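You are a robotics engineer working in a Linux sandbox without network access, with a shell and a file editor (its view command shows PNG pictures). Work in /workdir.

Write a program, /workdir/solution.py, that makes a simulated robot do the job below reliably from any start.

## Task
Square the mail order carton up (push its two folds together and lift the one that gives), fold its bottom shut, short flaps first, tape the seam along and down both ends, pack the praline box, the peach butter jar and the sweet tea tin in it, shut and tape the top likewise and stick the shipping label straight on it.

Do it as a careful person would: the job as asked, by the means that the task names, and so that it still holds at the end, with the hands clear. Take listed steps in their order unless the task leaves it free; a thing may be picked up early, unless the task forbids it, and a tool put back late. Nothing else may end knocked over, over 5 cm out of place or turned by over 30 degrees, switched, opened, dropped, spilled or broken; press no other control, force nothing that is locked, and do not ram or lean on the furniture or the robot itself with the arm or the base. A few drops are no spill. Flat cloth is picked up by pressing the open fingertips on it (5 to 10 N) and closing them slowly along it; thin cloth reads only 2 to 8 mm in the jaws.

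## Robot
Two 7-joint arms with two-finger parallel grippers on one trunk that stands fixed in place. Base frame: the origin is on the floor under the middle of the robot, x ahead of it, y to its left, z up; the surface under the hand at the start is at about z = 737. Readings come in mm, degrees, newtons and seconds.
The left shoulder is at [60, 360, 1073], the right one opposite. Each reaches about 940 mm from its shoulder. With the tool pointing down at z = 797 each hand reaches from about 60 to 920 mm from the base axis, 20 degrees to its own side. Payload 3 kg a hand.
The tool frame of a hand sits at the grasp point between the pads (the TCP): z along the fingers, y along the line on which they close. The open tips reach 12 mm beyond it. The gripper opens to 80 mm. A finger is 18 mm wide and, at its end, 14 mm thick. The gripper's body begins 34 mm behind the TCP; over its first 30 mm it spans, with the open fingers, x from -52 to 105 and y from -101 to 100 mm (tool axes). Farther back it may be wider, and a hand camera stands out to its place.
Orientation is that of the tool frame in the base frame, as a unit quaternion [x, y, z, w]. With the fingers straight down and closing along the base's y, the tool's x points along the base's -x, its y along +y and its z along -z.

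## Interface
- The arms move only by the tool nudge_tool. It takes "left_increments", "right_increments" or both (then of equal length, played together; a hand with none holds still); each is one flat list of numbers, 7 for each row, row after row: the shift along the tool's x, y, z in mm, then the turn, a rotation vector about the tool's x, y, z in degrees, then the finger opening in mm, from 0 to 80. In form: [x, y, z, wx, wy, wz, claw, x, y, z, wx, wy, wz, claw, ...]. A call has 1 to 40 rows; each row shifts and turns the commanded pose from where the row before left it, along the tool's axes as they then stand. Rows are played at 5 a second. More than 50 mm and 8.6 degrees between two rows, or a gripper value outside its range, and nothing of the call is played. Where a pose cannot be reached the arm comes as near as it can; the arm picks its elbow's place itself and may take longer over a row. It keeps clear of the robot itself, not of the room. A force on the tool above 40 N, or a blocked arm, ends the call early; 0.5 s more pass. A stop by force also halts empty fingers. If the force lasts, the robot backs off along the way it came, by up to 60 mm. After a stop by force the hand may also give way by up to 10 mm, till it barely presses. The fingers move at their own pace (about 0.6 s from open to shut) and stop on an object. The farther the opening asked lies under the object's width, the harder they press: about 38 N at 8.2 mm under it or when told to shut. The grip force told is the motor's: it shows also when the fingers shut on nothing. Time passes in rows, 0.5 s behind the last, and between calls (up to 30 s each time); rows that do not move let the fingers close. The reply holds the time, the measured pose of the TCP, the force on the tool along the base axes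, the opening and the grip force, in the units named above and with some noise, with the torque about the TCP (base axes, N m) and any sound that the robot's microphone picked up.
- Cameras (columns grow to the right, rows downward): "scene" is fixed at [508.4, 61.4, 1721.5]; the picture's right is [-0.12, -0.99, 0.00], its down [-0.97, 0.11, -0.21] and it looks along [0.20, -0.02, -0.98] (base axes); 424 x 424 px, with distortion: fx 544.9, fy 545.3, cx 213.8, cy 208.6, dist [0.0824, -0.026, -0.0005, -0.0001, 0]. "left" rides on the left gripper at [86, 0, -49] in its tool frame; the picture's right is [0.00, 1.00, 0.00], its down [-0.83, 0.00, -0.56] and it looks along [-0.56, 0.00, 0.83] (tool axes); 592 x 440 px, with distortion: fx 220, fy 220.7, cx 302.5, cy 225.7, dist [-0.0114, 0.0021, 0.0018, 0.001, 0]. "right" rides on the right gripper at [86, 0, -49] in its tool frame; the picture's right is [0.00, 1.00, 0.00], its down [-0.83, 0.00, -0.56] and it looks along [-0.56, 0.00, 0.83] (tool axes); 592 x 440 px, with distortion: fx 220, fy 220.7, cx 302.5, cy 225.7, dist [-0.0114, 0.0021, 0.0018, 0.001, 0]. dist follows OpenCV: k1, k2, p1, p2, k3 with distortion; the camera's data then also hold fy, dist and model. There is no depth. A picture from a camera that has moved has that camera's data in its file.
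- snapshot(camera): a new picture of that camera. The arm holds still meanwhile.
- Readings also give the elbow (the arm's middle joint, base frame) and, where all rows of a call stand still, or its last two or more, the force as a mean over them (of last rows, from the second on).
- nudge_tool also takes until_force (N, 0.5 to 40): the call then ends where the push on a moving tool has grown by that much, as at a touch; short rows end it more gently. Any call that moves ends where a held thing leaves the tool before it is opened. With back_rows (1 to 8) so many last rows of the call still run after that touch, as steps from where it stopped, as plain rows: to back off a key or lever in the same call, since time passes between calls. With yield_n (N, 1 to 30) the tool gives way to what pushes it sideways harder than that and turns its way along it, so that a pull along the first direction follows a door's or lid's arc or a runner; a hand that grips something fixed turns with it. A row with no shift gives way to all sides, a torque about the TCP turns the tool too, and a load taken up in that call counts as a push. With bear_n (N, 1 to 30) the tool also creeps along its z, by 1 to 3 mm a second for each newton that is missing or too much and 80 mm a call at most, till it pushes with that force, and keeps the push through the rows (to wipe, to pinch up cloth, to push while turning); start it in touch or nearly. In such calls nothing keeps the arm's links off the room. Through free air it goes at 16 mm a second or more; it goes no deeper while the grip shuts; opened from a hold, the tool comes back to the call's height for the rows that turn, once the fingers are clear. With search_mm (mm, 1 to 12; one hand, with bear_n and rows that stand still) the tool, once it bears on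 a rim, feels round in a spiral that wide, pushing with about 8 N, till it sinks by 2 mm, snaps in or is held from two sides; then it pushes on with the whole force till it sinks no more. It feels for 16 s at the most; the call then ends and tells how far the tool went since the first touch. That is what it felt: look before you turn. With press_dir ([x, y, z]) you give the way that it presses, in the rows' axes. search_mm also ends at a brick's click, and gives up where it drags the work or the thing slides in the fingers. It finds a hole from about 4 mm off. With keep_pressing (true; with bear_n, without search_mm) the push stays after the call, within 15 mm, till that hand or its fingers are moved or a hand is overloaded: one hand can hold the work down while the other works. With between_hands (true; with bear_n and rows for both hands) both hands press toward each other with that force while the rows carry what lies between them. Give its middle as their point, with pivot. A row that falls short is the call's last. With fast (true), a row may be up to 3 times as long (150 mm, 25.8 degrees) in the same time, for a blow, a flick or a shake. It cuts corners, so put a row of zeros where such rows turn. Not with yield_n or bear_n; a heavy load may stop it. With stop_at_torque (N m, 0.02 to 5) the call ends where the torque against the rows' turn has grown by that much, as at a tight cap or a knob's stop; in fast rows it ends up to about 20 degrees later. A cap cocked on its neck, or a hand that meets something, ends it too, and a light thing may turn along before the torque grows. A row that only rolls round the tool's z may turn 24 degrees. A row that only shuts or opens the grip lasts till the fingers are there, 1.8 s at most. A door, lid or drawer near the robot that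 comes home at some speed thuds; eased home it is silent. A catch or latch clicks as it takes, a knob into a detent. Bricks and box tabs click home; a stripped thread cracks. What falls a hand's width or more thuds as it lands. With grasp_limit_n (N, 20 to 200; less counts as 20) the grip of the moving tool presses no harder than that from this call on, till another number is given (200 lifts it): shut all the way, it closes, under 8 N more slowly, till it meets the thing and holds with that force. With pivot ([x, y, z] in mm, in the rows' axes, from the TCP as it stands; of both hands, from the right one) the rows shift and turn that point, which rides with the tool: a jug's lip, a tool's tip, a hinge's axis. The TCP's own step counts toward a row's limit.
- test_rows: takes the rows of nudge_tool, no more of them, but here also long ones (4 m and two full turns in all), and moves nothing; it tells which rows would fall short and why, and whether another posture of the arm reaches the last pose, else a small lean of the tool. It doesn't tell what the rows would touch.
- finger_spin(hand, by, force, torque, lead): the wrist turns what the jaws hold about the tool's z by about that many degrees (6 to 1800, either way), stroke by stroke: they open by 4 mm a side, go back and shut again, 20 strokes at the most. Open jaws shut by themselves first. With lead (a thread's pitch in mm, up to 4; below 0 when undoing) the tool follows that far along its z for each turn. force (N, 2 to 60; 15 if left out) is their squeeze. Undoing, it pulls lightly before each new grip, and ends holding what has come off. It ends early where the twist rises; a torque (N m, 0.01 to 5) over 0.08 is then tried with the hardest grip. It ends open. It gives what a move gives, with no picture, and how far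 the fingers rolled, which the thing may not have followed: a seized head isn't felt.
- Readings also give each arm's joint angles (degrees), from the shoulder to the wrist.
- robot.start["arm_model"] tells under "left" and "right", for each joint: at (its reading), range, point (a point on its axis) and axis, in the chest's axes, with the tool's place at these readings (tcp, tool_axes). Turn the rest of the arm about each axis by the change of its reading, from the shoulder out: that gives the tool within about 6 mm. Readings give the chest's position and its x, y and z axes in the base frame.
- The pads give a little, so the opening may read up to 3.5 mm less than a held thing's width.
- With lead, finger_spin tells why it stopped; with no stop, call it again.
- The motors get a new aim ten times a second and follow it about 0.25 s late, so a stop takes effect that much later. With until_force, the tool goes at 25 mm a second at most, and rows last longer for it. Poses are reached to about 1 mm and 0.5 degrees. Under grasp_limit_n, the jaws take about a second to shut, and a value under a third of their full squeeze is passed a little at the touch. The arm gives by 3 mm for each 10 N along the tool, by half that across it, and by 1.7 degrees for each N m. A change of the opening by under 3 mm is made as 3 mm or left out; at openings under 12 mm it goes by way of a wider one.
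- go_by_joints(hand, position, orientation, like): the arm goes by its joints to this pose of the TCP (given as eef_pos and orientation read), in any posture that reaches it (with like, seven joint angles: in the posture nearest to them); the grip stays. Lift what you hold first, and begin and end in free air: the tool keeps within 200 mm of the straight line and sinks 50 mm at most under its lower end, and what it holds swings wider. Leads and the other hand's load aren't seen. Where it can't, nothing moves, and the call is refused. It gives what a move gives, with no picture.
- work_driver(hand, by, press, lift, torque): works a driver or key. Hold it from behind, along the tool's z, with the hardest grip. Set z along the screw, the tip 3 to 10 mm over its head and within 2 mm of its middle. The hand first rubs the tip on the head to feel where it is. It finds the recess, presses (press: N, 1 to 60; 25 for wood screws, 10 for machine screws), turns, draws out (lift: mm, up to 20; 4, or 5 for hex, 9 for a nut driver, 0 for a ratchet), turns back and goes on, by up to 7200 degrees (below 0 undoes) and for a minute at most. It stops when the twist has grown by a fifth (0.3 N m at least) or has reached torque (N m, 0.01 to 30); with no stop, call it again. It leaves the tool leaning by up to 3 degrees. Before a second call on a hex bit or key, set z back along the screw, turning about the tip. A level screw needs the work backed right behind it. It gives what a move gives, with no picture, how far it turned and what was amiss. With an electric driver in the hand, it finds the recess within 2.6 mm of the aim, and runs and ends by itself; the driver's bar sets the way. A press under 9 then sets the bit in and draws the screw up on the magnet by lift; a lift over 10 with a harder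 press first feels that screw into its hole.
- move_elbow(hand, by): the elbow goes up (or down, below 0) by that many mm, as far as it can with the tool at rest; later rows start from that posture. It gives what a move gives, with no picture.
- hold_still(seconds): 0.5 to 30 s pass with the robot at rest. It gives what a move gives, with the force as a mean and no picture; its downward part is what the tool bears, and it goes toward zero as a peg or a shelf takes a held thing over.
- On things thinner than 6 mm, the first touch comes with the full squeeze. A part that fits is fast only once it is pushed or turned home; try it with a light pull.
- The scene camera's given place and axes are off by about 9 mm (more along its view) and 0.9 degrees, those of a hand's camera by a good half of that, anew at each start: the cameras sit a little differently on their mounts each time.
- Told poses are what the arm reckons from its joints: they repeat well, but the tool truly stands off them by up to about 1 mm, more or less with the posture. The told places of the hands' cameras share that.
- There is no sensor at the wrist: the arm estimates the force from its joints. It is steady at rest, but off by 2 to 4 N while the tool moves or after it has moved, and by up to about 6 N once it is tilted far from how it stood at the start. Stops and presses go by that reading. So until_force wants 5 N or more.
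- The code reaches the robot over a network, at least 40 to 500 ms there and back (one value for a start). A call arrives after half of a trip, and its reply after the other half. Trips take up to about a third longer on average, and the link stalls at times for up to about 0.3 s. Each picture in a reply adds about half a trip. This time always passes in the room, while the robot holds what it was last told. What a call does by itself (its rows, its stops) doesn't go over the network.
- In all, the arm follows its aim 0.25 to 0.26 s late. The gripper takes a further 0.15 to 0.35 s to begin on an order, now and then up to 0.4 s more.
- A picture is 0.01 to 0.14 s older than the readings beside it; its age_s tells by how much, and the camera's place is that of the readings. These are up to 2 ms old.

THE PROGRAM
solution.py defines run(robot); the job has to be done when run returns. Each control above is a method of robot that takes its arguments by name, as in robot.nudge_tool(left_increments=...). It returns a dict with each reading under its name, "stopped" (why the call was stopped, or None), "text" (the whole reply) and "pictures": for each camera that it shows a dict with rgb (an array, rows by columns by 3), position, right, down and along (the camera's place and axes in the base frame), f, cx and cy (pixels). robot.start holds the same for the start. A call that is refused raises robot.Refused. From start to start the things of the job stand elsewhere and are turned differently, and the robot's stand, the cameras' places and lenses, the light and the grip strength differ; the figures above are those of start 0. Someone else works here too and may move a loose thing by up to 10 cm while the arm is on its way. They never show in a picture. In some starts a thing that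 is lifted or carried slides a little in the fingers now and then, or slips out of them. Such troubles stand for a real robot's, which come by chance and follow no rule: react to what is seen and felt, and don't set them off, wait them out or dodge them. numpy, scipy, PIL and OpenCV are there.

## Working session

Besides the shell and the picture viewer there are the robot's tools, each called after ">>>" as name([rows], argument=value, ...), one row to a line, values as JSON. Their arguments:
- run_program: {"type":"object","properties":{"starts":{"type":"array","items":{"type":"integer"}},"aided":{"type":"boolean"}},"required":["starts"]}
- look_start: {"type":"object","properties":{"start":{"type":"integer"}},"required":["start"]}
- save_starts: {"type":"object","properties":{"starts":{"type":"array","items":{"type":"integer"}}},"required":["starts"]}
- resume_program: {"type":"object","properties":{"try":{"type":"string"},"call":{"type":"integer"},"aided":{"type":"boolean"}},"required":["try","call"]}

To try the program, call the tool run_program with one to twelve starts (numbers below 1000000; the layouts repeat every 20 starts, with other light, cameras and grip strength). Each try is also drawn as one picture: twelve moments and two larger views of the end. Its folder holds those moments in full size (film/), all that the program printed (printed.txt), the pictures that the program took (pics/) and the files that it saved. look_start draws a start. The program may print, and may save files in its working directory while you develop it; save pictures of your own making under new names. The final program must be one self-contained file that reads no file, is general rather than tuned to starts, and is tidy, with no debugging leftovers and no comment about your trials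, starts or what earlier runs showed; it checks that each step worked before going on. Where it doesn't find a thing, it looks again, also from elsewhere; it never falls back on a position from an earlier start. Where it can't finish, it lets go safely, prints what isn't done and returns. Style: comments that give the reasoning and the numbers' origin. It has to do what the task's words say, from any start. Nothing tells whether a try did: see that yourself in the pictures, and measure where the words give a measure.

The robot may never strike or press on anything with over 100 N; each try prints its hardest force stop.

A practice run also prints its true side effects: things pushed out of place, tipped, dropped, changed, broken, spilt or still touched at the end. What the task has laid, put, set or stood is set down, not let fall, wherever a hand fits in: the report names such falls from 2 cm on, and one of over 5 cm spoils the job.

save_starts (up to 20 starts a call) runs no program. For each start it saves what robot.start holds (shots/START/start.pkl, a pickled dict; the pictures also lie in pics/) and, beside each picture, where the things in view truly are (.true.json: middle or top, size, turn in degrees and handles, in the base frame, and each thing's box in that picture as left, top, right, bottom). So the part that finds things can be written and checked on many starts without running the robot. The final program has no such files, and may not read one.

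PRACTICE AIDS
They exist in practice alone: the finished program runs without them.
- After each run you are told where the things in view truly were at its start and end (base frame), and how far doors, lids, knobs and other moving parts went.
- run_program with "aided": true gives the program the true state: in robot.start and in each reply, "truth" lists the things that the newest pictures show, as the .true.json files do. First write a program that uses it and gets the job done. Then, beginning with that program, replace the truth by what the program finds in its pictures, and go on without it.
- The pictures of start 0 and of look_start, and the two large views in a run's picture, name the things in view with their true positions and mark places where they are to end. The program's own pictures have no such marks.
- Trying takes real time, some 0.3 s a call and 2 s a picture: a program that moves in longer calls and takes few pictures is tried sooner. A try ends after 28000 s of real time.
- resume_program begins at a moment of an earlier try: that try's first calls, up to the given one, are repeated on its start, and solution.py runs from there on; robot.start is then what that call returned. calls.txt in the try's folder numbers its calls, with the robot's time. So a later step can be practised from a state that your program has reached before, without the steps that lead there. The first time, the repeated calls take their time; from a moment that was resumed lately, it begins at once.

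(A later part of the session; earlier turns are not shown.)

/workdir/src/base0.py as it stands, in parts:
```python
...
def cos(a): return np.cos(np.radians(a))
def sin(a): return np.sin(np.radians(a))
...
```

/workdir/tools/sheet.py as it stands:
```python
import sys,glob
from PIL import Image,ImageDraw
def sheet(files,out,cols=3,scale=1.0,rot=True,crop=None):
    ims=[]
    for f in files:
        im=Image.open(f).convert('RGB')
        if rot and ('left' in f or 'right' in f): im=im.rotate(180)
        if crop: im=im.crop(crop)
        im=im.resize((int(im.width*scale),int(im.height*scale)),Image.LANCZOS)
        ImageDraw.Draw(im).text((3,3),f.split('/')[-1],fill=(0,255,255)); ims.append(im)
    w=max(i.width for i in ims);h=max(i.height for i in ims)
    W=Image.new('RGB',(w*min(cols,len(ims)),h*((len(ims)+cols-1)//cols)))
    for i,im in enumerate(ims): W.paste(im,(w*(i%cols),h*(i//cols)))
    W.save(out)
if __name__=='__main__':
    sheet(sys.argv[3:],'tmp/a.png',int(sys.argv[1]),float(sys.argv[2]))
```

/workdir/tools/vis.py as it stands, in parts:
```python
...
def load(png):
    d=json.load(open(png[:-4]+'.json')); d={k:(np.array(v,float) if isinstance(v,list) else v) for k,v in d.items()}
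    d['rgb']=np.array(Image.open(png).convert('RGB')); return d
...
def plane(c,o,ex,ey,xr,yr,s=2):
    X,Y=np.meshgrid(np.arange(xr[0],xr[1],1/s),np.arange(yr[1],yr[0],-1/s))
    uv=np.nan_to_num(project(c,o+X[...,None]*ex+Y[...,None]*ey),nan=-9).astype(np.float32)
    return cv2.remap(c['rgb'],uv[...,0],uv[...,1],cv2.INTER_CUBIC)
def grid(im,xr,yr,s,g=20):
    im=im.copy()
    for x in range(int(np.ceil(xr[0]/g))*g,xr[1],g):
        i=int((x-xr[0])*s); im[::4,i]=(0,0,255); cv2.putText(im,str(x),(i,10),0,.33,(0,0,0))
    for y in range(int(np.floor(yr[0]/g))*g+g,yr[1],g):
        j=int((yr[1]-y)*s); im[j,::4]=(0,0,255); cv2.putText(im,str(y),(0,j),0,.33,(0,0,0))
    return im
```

```bash
cd /workdir && cat tools/mock.py && cat tools/last.sh && cat tools/vis.py && cat tools/tab.py && python tools/tab.py
```

```text
"""kinematic stand-in: checks reach only"""
import sys,pickle,json,os,numpy as np
from scipy.spatial.transform import Rotation as Rot
sys.path.insert(0,'/workdir/tools')
def rodr(a,t):
    K=np.array([[0,-a[2],a[1]],[a[2],0,-a[0]],[-a[1],a[0],0]]); return np.eye(3)+np.sin(t)*K+(1-np.cos(t))*K@K
class Arm:
    def __init__(s,m):
        s.at=np.radians(m['at']); s.ax=np.array(m['axis']); s.ax/=np.linalg.norm(s.ax,axis=1)[:,None]; s.pt=np.array(m['point'])+[0,0,1073.]
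        s.lo,s.hi=np.radians(m['range']).T; s.tcp=np.array(m['tcp'])+[0,0,1073.]; s.R=Rot.from_matrix(np.array(m['tool_axes']).T).as_matrix()
    def fk(s,q):
        R=np.eye(3); t=np.zeros(3); A=[];P=[]
        for i in range(7):
            A.append(R@s.ax[i]); P.append(R@s.pt[i]+t); Q=rodr(s.ax[i],q[i]-s.at[i]); t=t+R@(s.pt[i]-Q@s.pt[i]); R=R@Q
        return R@s.tcp+t,R@s.R,np.array(A),np.array(P)
    def ik(s,q,p,R,it=25,null=.04):
        q=q.copy()
        for k in range(it):
            x,Q,A,P=s.fk(q); e=np.r_[(p-x)/300,Rot.from_matrix(R@Q.T).as_rotvec()]
            if k>2 and np.linalg.norm(e)<1e-4: break
            J=np.vstack([np.cross(A,x-P).T/300,A.T])
            m=np.minimum(q-s.lo,s.hi-q); w=np.clip(m/.25,.01,1); Jp=(w[:,None]*J.T)@np.linalg.inv((J*w)@J.T+1e-4*np.eye(6))
            dq=Jp@e
            if k<2:
                g=np.exp(-(q-s.lo)/.3)-np.exp(-(s.hi-q)/.3); g[2]-=.15*q[2]; dq+=null*(np.eye(7)-np.linalg.pinv(J)@J)@g*4
            dq*=min(1,.3/abs(dq).max()) if abs(dq).max()>0 else 1
            q=np.clip(q+dq,s.lo,s.hi); q[3]=max(q[3],np.radians(27))
        x,Q,A,P=s.fk(q); return q,np.linalg.norm(p-x),np.degrees(Rot.from_matrix(R@Q.T).magnitude())
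ST=pickle.load(open('/workdir/shots/0/start.pkl','rb')); ARM={h:Arm(ST['arm_model'][h]) for h in('left','right')}
class Mock:
    class Refused(Exception): pass
    def __init__(s,start):
        s.start=start; s.q={h:np.radians(start[h+'_joint angles']) for h in ARM}; s.w={h:start[h+'_grip_width'] for h in ARM}; s.t=0
        s.cmd={h:(np.array(start[h+'_eef_pos']),Rot.from_quat(start[h+'_orientation']).as_matrix()) for h in ARM}
    def reply(s,**k):
        r=dict(stopped=None,time_s=round(s.t,1),text='',truth=s.start.get('truth',[]),pictures=s.start.get('pictures',{}),**k)
        for h in ARM:
            p,R=s.cmd[h]
            r.update({h+'_eef_pos':p.tolist(),h+'_orientation':Rot.from_matrix(R).as_quat().tolist(),h+'_contact_force':[0,0,0],h+'_ft_torque':[0,0,0],h+'_grip_width':s.w[h],h+'_grip_force':0,h+'_joint angles':np.round(np.degrees(s.q[h])).tolist(),h+'_elbow':ARM[h].fk(s.q[h])[3][3].tolist()})
        return r
    def nudge_tool(s,**k):
        ex={}
        for h in ARM:
            rows=np.reshape(k.get(h+'_increments',[]),(-1,7))
            for i,r in enumerate(rows):
                assert np.linalg.norm(r[:3])<=50 and np.linalg.norm(r[3:6])<=8.6
                p,R=s.cmd[h]; p=p+R@r[:3]; R=R@Rot.from_rotvec(np.radians(r[3:6])).as_matrix(); s.cmd[h]=(p,R); s.w[h]=r[6]
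                s.q[h],e,a=ARM[h].ik(s.q[h],p,R)
                if e>2 or a>1: ex[h+' MOCK short']=f'row {i} {e:.0f}mm {a:.0f}deg'
            if len(rows): n=len(rows)
        s.t+=n*.2+.7
        return s.reply(**ex)
    def go_by_joints(s,hand,position,orientation,like=None):
        p=np.array(position); R=Rot.from_quat(orientation).as_matrix()
        s.q[hand],e,a=ARM[hand].ik(np.radians(like) if like else s.q[hand],p,R,200); s.cmd[hand]=(p,R)
        return s.reply(**({'MOCK short':e} if e>2 or a>1 else {}))
    def snapshot(s,camera): return s.reply()
    def hold_still(s,seconds): return s.reply()
    def move_elbow(s,**k): return s.reply()
if __name__=='__main__':
    os.chdir('/workdir')
    if len(sys.argv)>2:
        H=pickle.load(open(f'runs/{sys.argv[1]}/hist.pkl','rb')); calls={int(l.split()[0]):float(l.split()[1]) for l in open(f'runs/{sys.argv[1]}/calls.txt')}
        t=calls[int(sys.argv[2])]; st=[r for g,r in H if r['time_s']<=t+.06][-1]
    else:
        from tab import truth
        n=int(sys.argv[1])%20; st=pickle.load(open(f'shots/{n}/start.pkl','rb')); st['truth']=list(truth(n).values())
    src=open('solution.py').read(); os.chdir('tmp'); G={'MOCK':True}; exec(compile(src,'/workdir/solution.py','exec'),G)
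    def note(s,tag,hs=None):
        ex={k:v for k,v in s.last.items() if 'MOCK' in k}
        m=min(np.degrees(np.minimum(s.r.q[h]-ARM[h].lo,ARM[h].hi-s.r.q[h])).min() for h in ARM)
        if ex or m<8 or os.environ.get('V'): print(s.n,tag,*[np.int_(s.last[h+'_joint angles']).tolist() for h in ARM],ex or '')
    G['Bot'].note=note
    m=Mock(st); G['run'](m); print('mock done',round(m.t))
#!/bin/bash
# usage: last.sh cols scale [pattern]
d=$(ls -d runs/*/ | tail -1); echo $d; date +%T; cat $d/log.txt | cut -c1-330
python3 tools/sheet.py ${1:-3} ${2:-0.8} $(ls $d/pics/*.png | grep -v 000_ | grep -E "${3:-.}" | tail -${4:-12})
import numpy as np, json, cv2
from PIL import Image
def load(png):
    d=json.load(open(png[:-4]+'.json')); d={k:(np.array(v,float) if isinstance(v,list) else v) for k,v in d.items()}
    d['rgb']=np.array(Image.open(png).convert('RGB')); return d
def project(c,P):
    d=np.asarray(P,float)-c['position']; z=d@c['along']; z=np.where(z>1,z,np.nan); x=d@c['right']/z; y=d@c['down']/z
    k1,k2,p1,p2,k3=c['dist']; r=x*x+y*y; k=1+r*(k1+r*(k2+r*k3))
    return np.stack([c['f']*(x*k+2*p1*x*y+p2*(r+2*x*x))+c['cx'],c['fy']*(y*k+p1*(r+2*y*y)+2*p2*x*y)+c['cy']],-1)
def ray(c,uv):
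    K=np.array([[c['f'],0,c['cx']],[0,c['fy'],c['cy']],[0,0,1]])
    n=cv2.undistortPoints(np.array(uv,float).reshape(-1,1,2),K,np.array(c['dist'],float)).reshape(-1,2)
    d=n[:,:1]*c['right']+n[:,1:]*c['down']+c['along']; return d/np.linalg.norm(d,axis=1)[:,None]
def plane(c,o,ex,ey,xr,yr,s=2):
    X,Y=np.meshgrid(np.arange(xr[0],xr[1],1/s),np.arange(yr[1],yr[0],-1/s))
    uv=np.nan_to_num(project(c,o+X[...,None]*ex+Y[...,None]*ey),nan=-9).astype(np.float32)
    return cv2.remap(c['rgb'],uv[...,0],uv[...,1],cv2.INTER_CUBIC)
def grid(im,xr,yr,s,g=20):
    im=im.copy()
    for x in range(int(np.ceil(xr[0]/g))*g,xr[1],g):
        i=int((x-xr[0])*s); im[::4,i]=(0,0,255); cv2.putText(im,str(x),(i,10),0,.33,(0,0,0))
    for y in range(int(np.floor(yr[0]/g))*g+g,yr[1],g):
        j=int((yr[1]-y)*s); im[j,::4]=(0,0,255); cv2.putText(im,str(y),(0,j),0,.33,(0,0,0))
    return im
import json,pickle,numpy as np
def truth(s):
    T={}
    for c in ('scene','left','right'):
        for t in json.load(open(f'shots/{s}/pics/000_{c}.true.json'))['things']: T[t['name'].replace('mail order carton ','')]=t
    return T
if __name__=='__main__':
  for s in range(0,20):
    T=truth(s); st=pickle.load(open(f'shots/{s}/start.pkl','rb'))
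    print('==',s,np.int_(st['left_eef_pos']),np.int_(st['right_eef_pos']),np.int_(st['pictures']['scene']['position']),st['pictures']['left']['f'],T['praline box']['foot_top_z'][0])
    o=''
    for n,t in T.items():
        if 'size' in t and n!='inside': o+=f"{n.split()[-1]}{[int(x) for x in t.get('centre',t.get('top'))][:2]}y{t['yaw']:.0f} "
    print(o.replace(', ',','))
  for k,v in truth(1).items(): 
    v.pop('box',0);v.pop('name'); print(k,v)
== 0 [ 522  242 1023] [ 630 -199 1040] [ 508   61 1721] 220.0 737.0
box[664,274]y-36 jar[596,-358]y-73 tin[669,162]y84 label[783,249]y-105 gun[757,-391]y30 feeder[813,241]y-105 
== 1 [ 615  207 1072] [ 477 -192 1073] [ 590  -97 1716] 220.0 743.0
carton[709,-55]y-94 box[729,164]y-61 jar[605,-369]y-84 tin[617,191]y-99 label[832,143]y-94 feeder[863,141]y-94 
== 2 [ 565  311 1059] [ 540 -168 1079] [ 549  166 1807] 220.0 740.0
carton[701,49]y-100 box[691,300]y-85 jar[626,-241]y-58 tin[908,158]y-66 label[835,303]y-77 feeder[865,310]y-77 
== 3 [ 519  261 1035] [ 658 -227 1032] [ 592  204 1694] 220.0 730.0
carton[730,55]y-87 box[730,305]y59 jar[663,-269]y-77 tin[623,329]y-46 label[829,266]y-87 gun[805,-328]y13 feeder[860,267]y-87 
== 4 [571 358 983] [ 508 -191 1091] [ 384   61 1709] 220.0 737.0
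carton[676,11]y-72 box[616,284]y143 jar[633,-285]y-60 tin[613,180]y-162 label[749,266]y-74 feeder[779,274]y-74 
== 5 [ 584  322 1031] [ 539 -146  990] [ 494  159 1696] 220.0 735.0
carton[658,35]y-88 box[711,241]y-26 jar[675,-259]y-88 tin[605,257]y162 label[815,241]y-84 gun[730,-347]y14 feeder[846,245]y-84 
== 6 [ 485  218 1017] [ 454 -243  983] [ 459   61 1706] 220.0 733.0
carton[690,-88]y-108 box[727,209]y-144 jar[555,-423]y-94 tin[622,118]y-64 label[834,131]y-92 
== 7 [ 464  430 1029] [ 548  -98 1014] [ 489  263 1705] 220.0 735.0
carton[677,137]y-83 box[666,416]y90 jar[632,-191]y-73 tin[574,354]y162 label[762,354]y-83 gun[777,-240]y17 feeder[793,358]y-83 
== 8 [ 533  247 1007] [ 617 -179 1093] [ 529  118 1701] 220.0 743.0
carton[706,-15]y-92 box[689,283]y-7 jar[621,-304]y-63 tin[682,153]y124 label[830,188]y-88 feeder[861,189]y-88 gun[714,-440]y-1 
== 9 [568 243 988] [ 513 -293  990] [ 537 -344 1678] 220.0 731.0
carton[658,-44]y-80 box[661,230]y129 jar[564,-373]y-75 tin[656,125]y102 label[800,130]y-52 feeder[825,149]y-52 gun[775,-469]y-8 
== 10 [674 176 993] [ 595 -248 1065] [ 460  -42 1744] 220.0 739.0
carton[674,-92]y-72 box[744,168]y96 jar[615,-374]y-83 tin[658,138]y-104 label[845,151]y-103 feeder[875,144]y-103 gun[699,-491]y6 
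== 11 [ 465  265 1030] [ 506 -210 1053] [ 450  294 2050] 220.0 739.0
carton[681,27]y-93 box[756,266]y66 jar[665,-250]y-52 tin[643,231]y11 label[870,201]y-121 gun[760,-376]y7 
== 12 [ 522  255 1079] [ 576 -236 1084] [ 472  192 1674] 220.0 739.0
carton[716,-35]y-86 box[690,268]y178 jar[651,-360]y-76 tin[652,171]y-172 label[812,176]y-86 gun[794,-417]y14 
== 13 [ 532  291 1056] [ 665 -136 1056] [ 536  193 1699] 220.0 741.0
carton[726,58]y-94 box[707,234]y137 jar[619,-255]y-84 tin[666,349]y-101 label[849,255]y-94 gun[753,-331]y6 
== 14 [621 294 983] [ 579 -216 1039] [ 608   25 1715] 220.0 732.0
carton[703,-62]y-75 box[714,126]y-33 jar[614,-316]y-82 tin[607,182]y131 label[858,198]y-122 feeder[884,181]y-122 gun[703,-464]y0 
== 15 [522 356 992] [ 530 -112 1029] [ 642 -232 1704] 220.0 745.0
carton[741,34]y-94 box[756,223]y118 jar[736,-243]y-81 tin[747,339]y-155 label[847,235]y-89 feeder[878,235]y-89 
== 16 [ 587  137 1052] [ 624 -315 1062] [ 583   28 1714] 220.0 739.0
carton[703,-126]y-77 box[720,155]y-20 jar[678,-417]y-68 tin[720,43]y-114 label[912,72]y-64 gun[734,-556]y-5 
== 17 [ 488  179 1016] [ 589 -335 1089] [ 304 -658 1373] 220.0 736.0
carton[698,-83]y-91 box[693,197]y-124 jar[627,-370]y-78 tin[593,98]y-79 label[837,99]y-94 gun[718,-502]y-5 
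== 18 [ 510  170 1019] [ 479 -286 1031] [ 424 -112 1689] 220.0 733.0
carton[724,-71]y-82 box[696,199]y112 jar[605,-316]y-113 tin[866,63]y40 label[833,190]y-104 gun[710,-413]y-6 feeder[863,183]y-104 
== 19 [ 631  244 1056] [ 604 -246 1020] [ 578 -205 1691] 220.0 734.0
carton[694,-4]y-70 box[634,291]y-114 jar[717,-314]y-81 tin[651,165]y82 label[827,168]y-93 feeder[858,166]y-93 gun[801,-440]y-1 
mail order carton {'centre': [709.0, -55.0, 744.0], 'size': [200.0, 101.0, 4.0], 'yaw': -94.0, 'tilt': 0, 'foot_top_z': [743.0, 746.0]}
praline box {'centre': [729.0, 164.0, 763.0], 'size': [95.0, 50.0, 40.0], 'yaw': -61.0, 'tilt': 0, 'foot_top_z': [743.0, 783.0]}
inside {'top': [665.0, -52.0, 816.0], 'size': [188.0, 128.0], 'yaw': -94.0}
peach butter jar {'centre': [605.0, -369.0, 776.0], 'size': [52.0, 52.0, 66.0], 'yaw': -84.0, 'tilt': 0, 'foot_top_z': [743.0, 809.0]}
sweet tea tin {'centre': [617.0, 191.0, 776.0], 'size': [51.0, 51.0, 67.0], 'yaw': -99.0, 'tilt': 0, 'foot_top_z': [743.0, 810.0]}
shipping label {'centre': [832.0, 143.0, 818.0], 'size': [68.0, 104.0, 0.0], 'yaw': -94.0, 'tilt': 0, 'foot_top_z': [817.0, 818.0]}
back bottom flap {'centre': [615.0, -189.0, 753.0], 'handles': [[585.0, -220.0, 753.0]], 'moves': 'turns', 'axis': [-0.06, -1.0, 0.0], 'pivot': [650.0, -192.0, 753.0], 'now': 0.0, 'shut_open': [90.0, 0.0]}
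front bottom flap {'centre': [623.0, -50.0, 744.0], 'handles': [[598.0, -16.0, 744.0]], 'moves': 'turns', 'axis': [0.06, 1.0, 0.0], 'pivot': [659.0, -52.0, 744.0], 'now': 0.0, 'shut_open': [90.0, 0.0]}
back wall {'centre': [701.0, -195.0, 753.0], 'moves': 'turns', 'axis': [-1.0, 0.06, 0.0], 'pivot': [694.0, -295.0, 751.0], 'now': 178.0, 'shut_open': [90.0, 0.0]}
label feeder {'centre': [863.0, 141.0, 780.0], 'size': [120.0, 118.0, 75.0], 'yaw': -94.0, 'tilt': 0, 'foot_top_z': [743.0, 818.0]}
left bottom flap {'centre': [629.0, -20.0, 751.0], 'handles': [[600.0, -41.0, 751.0]], 'moves': 'turns', 'axis': [-0.06, -1.0, 0.03], 'pivot': [665.0, -22.0, 751.0], 'now': 0.0, 'shut_open': [90.0, 0.0]}
left wall {'centre': [711.0, -25.0, 751.0], 'moves': 'turns', 'axis': [-1.0, 0.06, 0.0], 'pivot': [707.0, -95.0, 751.0], 'now': 2.0, 'shut_open': [90.0, 0.0]}
left top flap {'centre': [794.0, -30.0, 751.0], 'handles': [[821.0, -32.0, 751.0]], 'moves': 'turns', 'axis': [0.06, 1.0, -0.03], 'pivot': [758.0, -28.0, 751.0], 'now': 0.0, 'shut_open': [90.0, 0.0]}
back top flap {'centre': [787.0, -200.0, 753.0], 'handles': [[814.0, -202.0, 753.0]], 'moves': 'turns', 'axis': [0.06, 1.0, 0.0], 'pivot': [751.0, -198.0, 753.0], 'now': 0.0, 'shut_open': [90.0, 0.0]}
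```

```bash
cd /workdir && ls runs runs/023_start1 runs/023_start1/film tmp; cat runs/023_start1/log.txt | cut -c1-260 | tail -12; cat exp/e10.py exp/e11.py exp/e12.py exp/e16.py exp/e17.py
```

```text
runs:
002_start0
003_start1
004_start1
005_start1
006_start1
007_start1
008_start1
009_start1
010_start1
011_start3
012_start1
013_start1
014_start1
015_start1
016_start1
017_start1
018_start1
019_start1
020_start1
021_start1
022_start1
023_start1

runs/023_start1:
calls.txt
film
film.png
hist.pkl
log.txt
pics
printed.txt
solution.py

runs/023_start1/film:
00_168s.png
01_178s.png
02_178s.png
03_188s.png
04_188s.png
05_200s.png
06_200s.png
07_213s.png
08_213s.png
09_225s.png
10_225s.png
11_226s.png

tmp:
a.png
all0.png
all1.png
b.png
log.txt
#8 r90 t204.2 l: e[0.9,-0.4,22.2] F[-2,0,34] w0.0 r: e[-0.4,-0.4,-0.2] F[-1,-1,-4] w12.2 wall 87/93 b[89 88 75 0] t[-0 ? -0 4] ton [661,-137,864] y-1 t90 
#9 wait t207.9 l: e[1.1,-0.0,21.9] F[-2,0,34] w0.0 r: e[-0.4,-0.4,-0.2] F[-1,-1,-4] w12.2 wall 88/92 b[89 88 75 0] t[-0 ? -0 4] ton [661,-136,864] y-1 t90 
#11 up t212.6 l: e[0.5,-0.4,-0.4] F[0,1,2] w0.0 r: e[0.3,-0.4,-0.7] F[-2,-2,-4] w12.2 wall 88/92 b[88 83 40 0] t[-0 ? 2 1] ton [661,-140,864] y-1 t90 
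#12 on t214.9 l: e[0.6,-0.8,5.6] F[0,0,10] w0.0 r: e[0.1,-0.3,-0.5] F[-2,-2,-4] w12.2 wall 88/92 b[88 83 40 1] t[-0 0 ? 1] ton [661,-140,864] y-1 t90 
#13 l30 t217.0 l: e[0.3,-0.6,8.3] F[-4,2,14] w0.0 r: e[-0.1,-0.4,-0.4] F[-2,-2,-5] w12.2 wall 89/91 b[86 84 33 24] t[-0 0 ? -3] ton [665,-146,864] y-1 t90 
#14 l60 t219.1 l: e[0.3,-1.5,3.3] F[0,0,6] w0.0 r: e[0.1,-0.4,-0.5] F[-2,-2,-5] w12.2 wall 90/90 b[88 88 33 60] t[-0 ? -0 2] ton [666,-140,864] y-1 t90 
#15 l90 t221.2 l: e[0.2,-0.9,6.0] F[1,2,10] w0.0 r: e[0.1,-0.3,-0.5] F[-2,-2,-5] w12.2 wall 90/90 b[90 90 46 88] t[-0 ? 3 -0] ton [666,-143,864] y-1 t90 
#16 wait t224.9 l: e[0.2,-0.8,5.7] F[1,3,9] w0.0 r: e[0.1,-0.3,-0.5] F[-2,-2,-5] w12.2 wall 90/90 b[90 90 46 88] t[-0 ? 4 -0] ton [666,-143,864] y-1 t90 
back bottom flap [669.0, -35.0, 916.0] [670.0, 0.0, 915.0]
front bottom flap [667.0, -118.0, 939.0] [666.0, -143.0, 915.0]
left bottom flap [602.0, -70.0, 911.0] [566.0, -69.0, 911.0]
right bottom flap [734.0, -73.0, 911.0] [770.0, -74.0, 911.0]
def run(robot):
    b=Bot(robot); T=b.T(); C=T['carton']
    c=np.array(C['centre']); c[2]=C['foot_top_z'][0]; u=np.array([cos(C['yaw']),sin(C['yaw']),0]); v=np.cross(UP,u)
    P=lambda a,bb,z:c+a*u+bb*v+z*UP
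    c=c-25*v
    side=np.array([-8.7,0,12.])
    def L(q,lean=0):
        R=frame(-UP*cos(lean)+u*sin(lean),x=-u); return (q-R@side,R,24)
    def Rr(q,lean=0):
        R=frame(-UP*cos(lean)-u*sin(lean),x=u); return (q-R@side,R,24)
    b.move(left=L(P(-106,0,150),10),right=Rr(P(248,0,150),10))
    b.move(left=L(P(-106,0,3.5),10),right=Rr(P(248,0,8),10),step=20)
    b.move(left=L(P(-100+15,0,3.5),10),right=Rr(P(240-15,0,8),10),step=3,tag='squeeze')
    def both(ts,dv=0):
        l=[];r=[]
        for t,s in ts:
            l.append(L(P(-100+s,dv,3.5),10)); r.append(Rr(P(100+140*cos(t)-s,dv,3+140*sin(t)),np.interp(t,[10,48],[10,-10])))
        return dict(left=l,right=r)
    sq=lambda t:np.interp(t,[2,15,27,39,50],[15,13,10,6,4])
    for a,e in((2,8),(8,16),(16,30),(30,48)):
        b.move(**both([(t,sq(t)) for t in np.linspace(a,e,7)[1:]]),tag=f'arc{e}')
    b.move(**both([(48,4)],-60),step=6,tag='drag')
    b.move(**both([(t,np.interp(t,[28,48],[0,4])) for t in np.linspace(48,28,7)[1:]],-60),tag='back')
    b.move(**both([(28,-10)],-60),step=2,tag='off')
    b.move(left=L(P(-130,-60,150)))
    c=c-35*v
    if 'MOCK' not in globals(): c[:2]=b.T()['carton']['centre'][:2]
    RP=frame(v,x=u)
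    b.move(left=[(P(-100,-200,150),frame(v-UP+.5*u,x=UP),30),(P(0,-170,2),RP,30)])
    b.snap('left','scene')
    b.move(left=(P(0,-112,2),RP,20),step=8); b.grip('left',0)
    arc=lambda t:Rr(P(103+140*cos(t),0,140*sin(t)-14))
    b.move(right=Rr(P(115+140*cos(28),0,140*sin(28)-24)))
    for a,e in((24,45),(45,70),(70,90),(90,110)):
        b.move(right=[arc(t) for t in np.linspace(a,e,8)[1:]],tag=f'arc{e}')
    b.snap('left','scene')
    b.move(right=[arc(t) for t in np.linspace(110,65,15)[1:]],tag='back')
    b.wait(5); b.snap('left','scene')
def run(robot):
    b=Bot(robot)
    c=np.array([649,-50,743.]); u=np.array([cos(-94),sin(-94),0]); v=np.cross(UP,u)
    P=lambda a,bb,z:c+a*u+bb*v+z*UP
    side=np.array([-8.7,0,12.])
    def Rr(q,lean=0):
        R=frame(-UP*cos(lean)-u*sin(lean),x=u); return (q-R@side,R,24)
    b.move(right=[Rr(P(103+140*cos(t),0,140*sin(t)-14)) for t in(70,75,80,85,90)])
    b.move(right=(b.cmd['right'][0]+110*u,None),left=(b.cmd['left'][0]+110*u,None),step=15); c=c+110*u
    arc=lambda t:Rr(P(100+125*cos(t)+3.5*sin(t),0,3.5+125*sin(t)-3.5*cos(t)))
    cur=90
    for e in (130,-2,70,130,-8,70,140,-8,70,145,-8,70):
        if e<0: b.wait(-e); continue
        b.move(right=[arc(t) for t in np.linspace(cur,e,int(abs(e-cur)/5)+2)[1:]],tag=f'arc{e}'); cur=e
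        if e==70 and b.T()['left wall']['now']>87: break
    b.snap('left','right','scene')
def run(robot):
    b=Bot(robot)
    p,R=b.cmd['right']; b.move(right=[(p+60*UP,R),((560,-380,1050),R,0)])
    p,R=b.cmd['left']; v=R[:,2].copy(); u=R[:,0].copy()
    ex=np.array([1,0,0.]); ey=np.cross(UP,ex); c=np.array([680,-70,743.]); H=171
    B=lambda x,y,z:c+x*ex+y*ey+z*UP
    RD=frame(-UP,x=-ex)
    b.grip('left',30); R2=frame(v,x=-u); p2=p+143*UP-5*u
    b.move(left=[(p-60*v,R),(p2-60*v,frame(v,x=UP)),(p2-60*v,R2),(p2+4*v,R2)]); b.grip('left',0)
    b.move(left=[(p2+60*UP,R2),(B(0,72,H+57+70),RD)],step=20,turn=6); b.snap('scene')
    b.move(left=(B(0,72,H+57+5),RD),step=6)
    b.move(left=(B(0,72,H+57),RD),step=2)
    def LF(a):
        d=UP*cos(a)-ey*sin(a); return (B(0,70,H)+57*d+2*(ey*cos(a)+UP*sin(a)),frame(-d,x=-ex))
    b.move(left=[LF(a) for a in np.linspace(0,-60,11)[1:]],tag='lean')
    b.look('right',B(-200,-250,330),B(0,0,130))
    RR=frame(-UP,x=-ey); RF=frame(-UP+.3*ex,x=-ey)
    def FF(out,dist,h,a,r=50,half=14):
        d=UP*cos(a)-out*sin(a); n=out*cos(a)+UP*sin(a)
        return (B(0,0,h)+dist*out+r*d+(3.5+half*abs(cos(a)))*n-12*RF[:,2],RF,0)
    def SP(out,dist,h,a,r=50,half=9):
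        d=UP*cos(a)-out*sin(a); n=out*cos(a)+UP*sin(a)
        return (B(0,0,h)+dist*out+r*d-(half*abs(cos(a)))*n+12*UP,RR,0)
    b.move(right=[(B(0,-40,H+130),RR,0),SP(-ey,70,H,25)])
    b.move(right=[SP(-ey,70,H,a) for a in np.linspace(25,-90,16)],tag='spread'); b.wait(3)
    b.move(right=[SP(-ey,70,H,a) for a in np.linspace(-90,0,8)]+[(B(0,-40,H+110),RR),(B(125,0,H+100),RF)],tag='free'); b.snap('right','left')
    b.move(right=[FF(ex,100,H-3.5,a) for a in np.linspace(-12,90,16)],tag='far',step=15)
    b.move(right=[FF(ex,100,H-3.5,a) for a in np.linspace(90,110,4)],tag='far')
    b.snap('right','left')
def run(robot):
    b=Bot(robot); b.g['right']=0
    ex=np.array([cos(-2),sin(-2),0.]); ey=np.cross(UP,ex); c=np.array([665,-66.5,743.]); H=172
    B=lambda x,y,z:c+x*ex+y*ey+z*UP
    b.elbow('left',-120)
    RL=frame(-UP*cos(25)-ey*sin(25),x=-ey); edge=np.array([-8.7,0,12.])
    def top(out,dist,h,a,r):
        d=UP*cos(a)-out*sin(a); n=out*cos(a)+UP*sin(a)
        return B(0,0,h)+dist*out+r*d+3.5*n
    RF=lambda a:rot(ey,-np.interp(a,[0,50],[8,0]))@RL
    F=lambda a,up=0:(top(ex,100,H-3.5,a,70-np.interp(a,[0,20,60],[5,5,0]))-28*ey-RF(a)@edge+up*UP,RF(a),0)
    b.move(left=F(0,10),step=10); b.move(left=F(0),step=3,tag='on')
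    for a0,a1 in((0,15),(15,40),(40,70),(70,100)):
        b.move(left=[F(a) for a in np.linspace(a0,a1,7)[1:]],tag=f'f{a1}')
    b.wait(2)
    b.move(left=[F(a) for a in (80,65,50)]+[F(50,15)],step=10,tag='off')
    M=lambda y,h,l:(lambda R:(B(0,y,H+h)-R@edge,R,80))(frame(-UP*cos(l)-ey*sin(l),x=-ey))
    b.move(left=[M(-28,60,25)]*5); b.snap('left')
    b.move(left=M(-28,-2,25),step=5,tag='both')
    RR=frame(-UP*cos(55)+ey*sin(55),x=-ex)
    G=lambda a,r=50:(top(-ey,70,H,a,r)-80*ex-RR@[0,np.interp(a,[25,45],[14,-14]),12],RR,0)
    b.move(right=[(G(0)[0]-100*ey+30*UP,RR),(G(0)[0]-15*ey,RR)]); b.snap('right','scene')
    b.move(right=[G(a) for a in np.linspace(0,20,6)],step=5,tag='r20')
    b.move(right=[G(a) for a in np.linspace(20,32,4)],step=5,tag='r32'); b.snap('right')
    b.move(left=[M(-20,15,25),M(-10,60,25),M(20,110,25)],step=6,tag='up'); b.snap('right')
    LL=frame(-UP*cos(55)-ey*sin(55),x=-ex)
    K=lambda a,r=50:(top(ey,70,H,a,r)+50*ex-LL@[0,np.interp(a,[25,45],[-14,14]),12],LL,0)
    b.move(left=[(B(30,150,H+160),LL,0),(K(0)[0]+25*ey,LL)])
    b.move(right=[G(a) for a in np.linspace(32,90,12)],step=5,tag='r90'); b.wait(2); b.snap('right')
    b.move(left=[K(a) for a in np.linspace(0,45,10)],step=5,tag='l45')
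    b.move(left=[K(a) for a in np.linspace(45,90,10)],step=5,tag='l90'); b.wait(2); b.snap('right','left')
def run(robot):
    b=Bot(robot); b.g['right']=0
    ex=np.array([cos(-1),sin(-1),0.]); ey=np.cross(UP,ex); c=np.array([664,-68,743.]); H=172
    B=lambda x,y,z:c+x*ex+y*ey+z*UP
    edge=np.array([-8.7,0,12.])
    def top(out,dist,h,a,r,off=3.5):
        d=UP*cos(a)-out*sin(a); n=out*cos(a)+UP*sin(a)
        return B(0,0,h)+dist*out+r*d+off*n
    G=lambda a,x=-94:(top(-ey,71.7,H,a,38,0)+x*ex,frame(ex,x=UP*cos(a)+ey*sin(a)))
    b.move(right=[(B(-180,-200,H+80),frame(.7*ex-UP-.5*ey,x=UP),36),G(0,-150)]); b.snap('right')
    b.move(right=G(0),step=10); b.grip('right',0)
    M=lambda y,h,l,w=80,x=0:(lambda R:(B(x,y,H+h)-R@edge,R,w))(frame(-UP*cos(l)-ey*sin(l),x=-ey))
    b.move(left=M(-10,55,19)); b.move(left=M(-10,-3,19),step=5,tag='both'); b.snap('right')
    b.move(right=[G(a) for a in np.linspace(0,25,6)],tag='r25')
    b.move(right=[G(a) for a in np.linspace(25,42,4)],tag='r42'); b.snap('right')
    b.move(left=[M(-5,15,19),M(5,55,19),M(5,70,19,0)],step=8,tag='up')
    b.move(right=[G(a) for a in np.linspace(42,50,3)],tag='r50')
    F=lambda out,a,d,x=0:(lambda q:M((q-c)@ey,q[2]-c[2]-H,10,0,x))(top(out,70,H,a,70-d))
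    b.move(left=[M(-14,60,10,0),F(-ey,48,3)],step=4,tag='on')
    b.grip('right',12); b.move(right=G(50,-160),step=15,tag='out'); b.move(right=G(0,-200)); b.snap('right')
    b.move(left=[F(-ey,a,4) for a in np.linspace(48,90,9)],tag='r90'); b.wait(2); b.snap('right')
    b.move(left=[M(-10,60,10,0),M(0,100,10,0)],tag='up')
    R=frame(-UP,x=-ex)
    K=lambda a,up=0:(top(ey,70,H,a,70-np.interp(a,[0,20,60,90],[5,5,3,8]),2)+(12+up)*UP,R,0)
    b.move(left=K(0,30)); b.move(left=K(0),step=4,tag='on')
    for a0,a1 in((0,30),(30,60),(60,90)):
        b.move(left=[K(a) for a in np.linspace(a0,a1,8)[1:]],tag=f'l{a1}')
    b.wait(2); b.snap('right')
```

View /workdir/runs/023_start1/film.png

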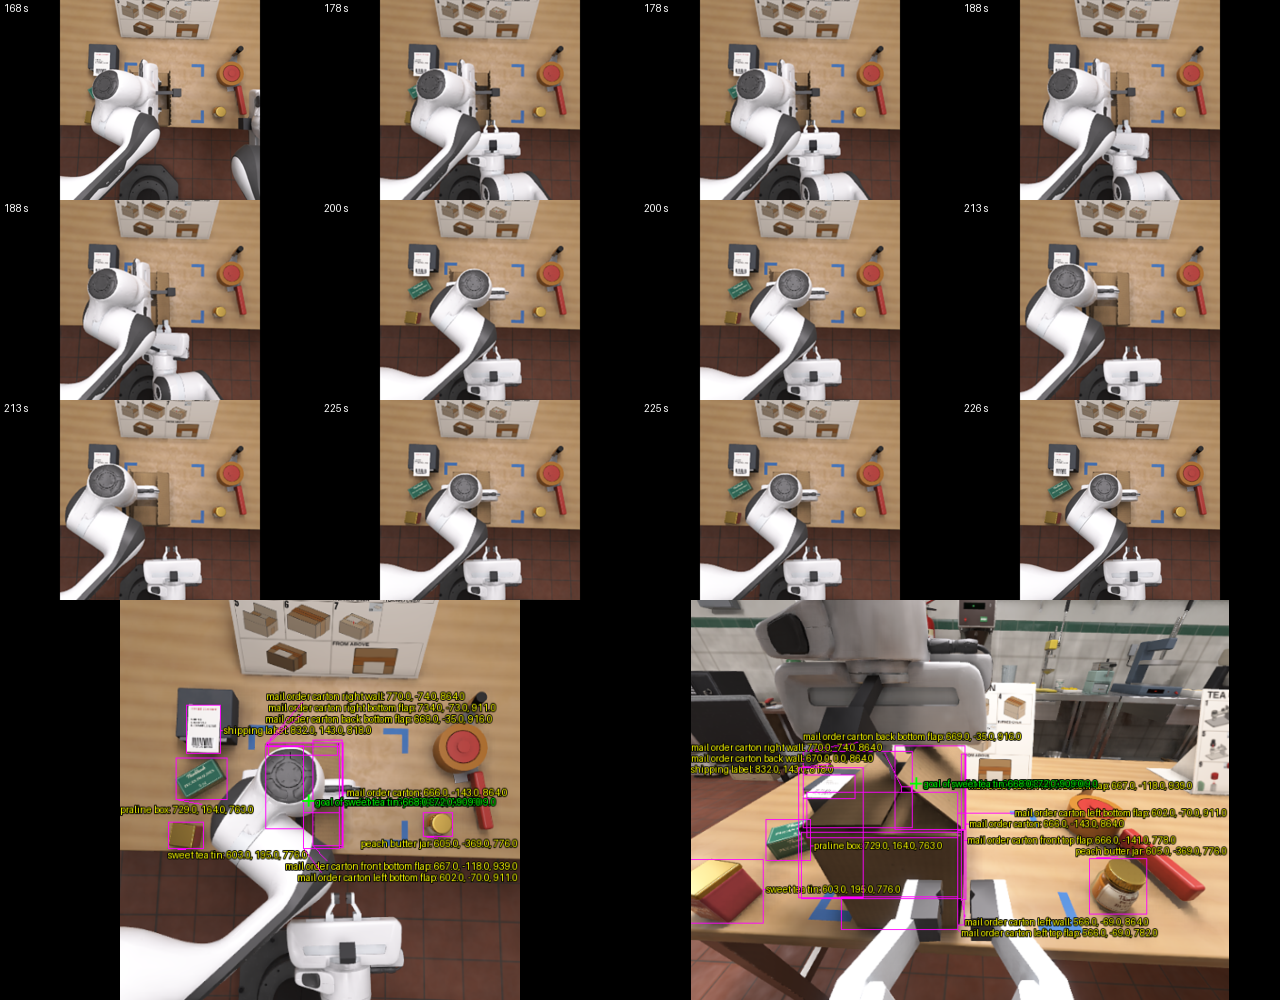

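```bash
cd /workdir && ls runs/0{02,03,04,05,06,07,08,09,10,11,12}*/pics | head -150 | tr '\n' ' '
```

```text
runs/002_start0/pics: 000_left.json 000_left.png 000_right.json 000_right.png 000_scene.json 000_scene.png 002_right.json 002_right.png 004_right.json 004_right.png 007_right.json 007_right.png 009_right.json 009_right.png 011_right.json 011_right.png 014_right.json 014_right.png 016_right.json 016_right.png 019_right.json 019_right.png 021_right.json 021_right.png 024_left.json 024_left.png 026_left.json 026_left.png 028_left.json 028_left.png 029_scene.json 029_scene.png  runs/003_start1/pics: 000_left.json 000_left.png 000_right.json 000_right.png 000_scene.json 000_scene.png 005_right.json 005_right.png 007_right.json 007_right.png 010_right.json 010_right.png 012_right.json 012_right.png  runs/004_start1/pics: 000_left.json 000_left.png 000_right.json 000_right.png 000_scene.json 000_scene.png 004_scene.json 004_scene.png 005_right.json 005_right.png 010_right.json 010_right.png 015_right.json 015_right.png 016_scene.json 016_scene.png 020_left.json 020_left.png 023_left.json 023_left.png 027_left.json 027_left.png 031_left.json 031_left.png 033_left.json 033_left.png 037_left.json 037_left.png  runs/005_start1/pics: 021_right.json 021_right.png 030_right.json 030_right.png  runs/006_start1/pics: 051_right.json 051_right.png  runs/007_start1/pics: 000_left.json 000_left.png 000_right.json 000_right.png 000_scene.json 000_scene.png 005_right.json 005_right.png 012_right.json 012_right.png 017_left.json 017_left.png 018_scene.json 018_scene.png 026_left.json 026_left.png 030_left.json 030_left.png 033_left.json 033_left.png 036_left.json 036_left.png 038_left.json 038_left.png 041_left.json 041_left.png 043_left.json 043_left.png 045_left.json 045_left.png 048_left.json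 048_left.png 049_scene.json 049_scene.png  runs/008_start1/pics: 000_left.json 000_left.png 000_right.json 000_right.png 000_scene.json 000_scene.png 007_right.json 007_right.png 018_left.json 018_left.png 019_scene.json 019_scene.png 020_right.json 020_right.png 039_left.json 039_left.png 040_scene.json 040_scene.png 044_left.json 044_left.png 045_scene.json 045_scene.png  
```

```bash
cd /workdir && cat tools/sheet.py && python tools/sheet.py 3 0.9 runs/002_start0/pics/0{02,04,07,09,11,14}_right.png runs/003_start1/pics/0{05,07,10}_right.png
```

```text
import sys,glob
from PIL import Image,ImageDraw
def sheet(files,out,cols=3,scale=1.0,rot=True,crop=None):
    ims=[]
    for f in files:
        im=Image.open(f).convert('RGB')
        if rot and ('left' in f or 'right' in f): im=im.rotate(180)
        if crop: im=im.crop(crop)
        im=im.resize((int(im.width*scale),int(im.height*scale)),Image.LANCZOS)
        ImageDraw.Draw(im).text((3,3),f.split('/')[-1],fill=(0,255,255)); ims.append(im)
    w=max(i.width for i in ims);h=max(i.height for i in ims)
    W=Image.new('RGB',(w*min(cols,len(ims)),h*((len(ims)+cols-1)//cols)))
    for i,im in enumerate(ims): W.paste(im,(w*(i%cols),h*(i//cols)))
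    W.save(out)
if __name__=='__main__':
    sheet(sys.argv[3:],'tmp/a.png',int(sys.argv[1]),float(sys.argv[2]))
```

View /workdir/tmp/a.png

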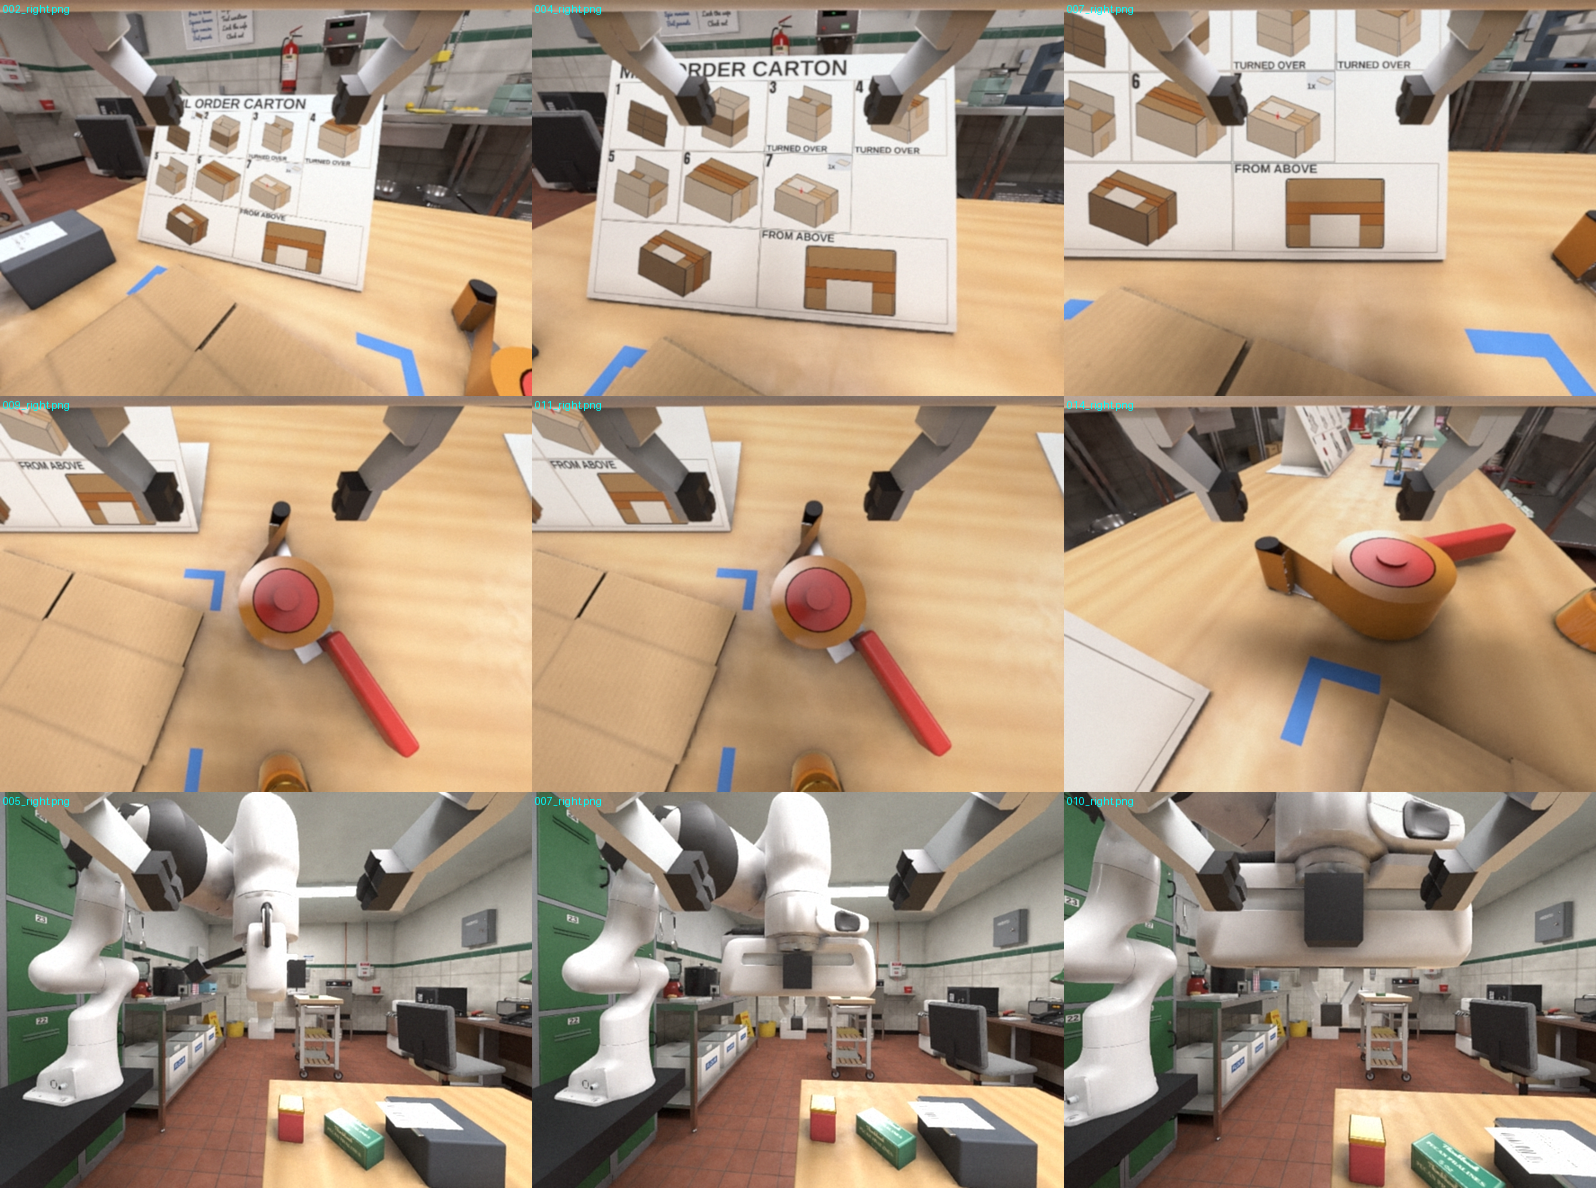

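```bash
cd /workdir && python -c "
import sys; sys.path.insert(0,'tools')
from sheet import sheet
sheet(['runs/002_start0/pics/0%s_right.png'%k for k in('14','16','19','21')],'tmp/a.png',2,1.7,crop=(100,80,520,380))"
```

```text
(no output)
```

View /workdir/tmp/a.png

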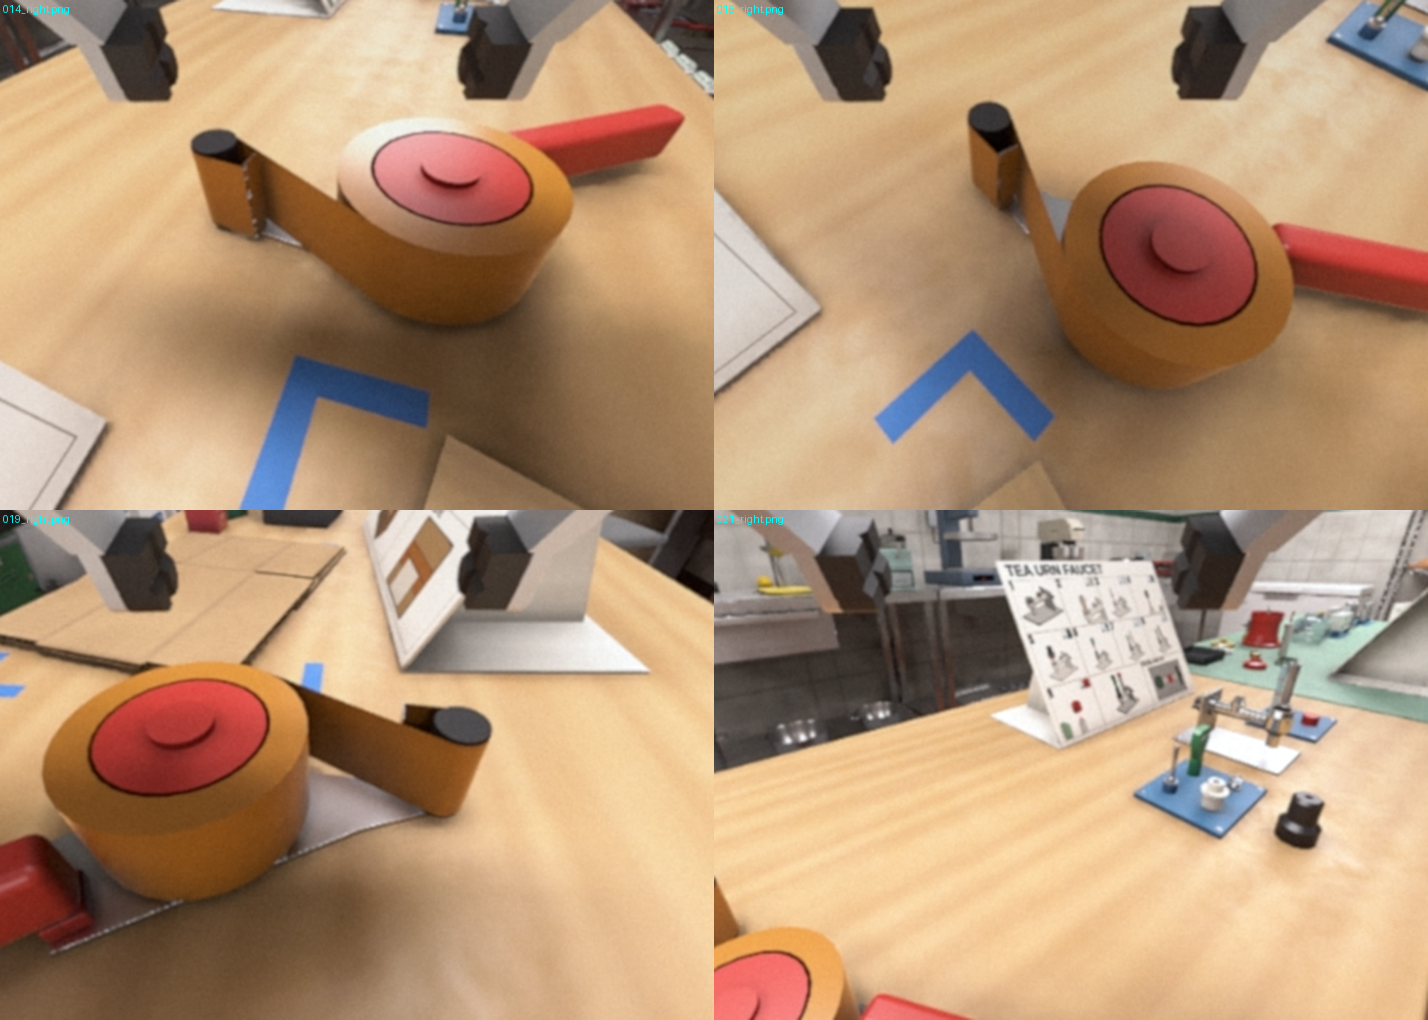

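```bash
cd /workdir && cat > tmp/p.py <<'E'
import sys; sys.path.insert(0,'tools')
from vis import *
a=np.radians(30); X=np.array([np.cos(a),np.sin(a),0]); Y=np.array([-X[1],X[0],0])
ims=[]
for k,z in (('19',740),('16',740),('16',790),('11',790)):
    c=load(f'runs/002_start0/pics/0{k}_right.png'); xr=(-70,170); yr=(-80,50)
    ims.append(grid(plane(c,np.array([757,-391,z]),X,Y,xr,yr,3),xr,yr,3))
Image.fromarray(np.vstack([np.hstack(ims[:2]),np.hstack(ims[2:])])).save('tmp/a.png')
E
python tmp/p.py
```

```text
(no output)
```

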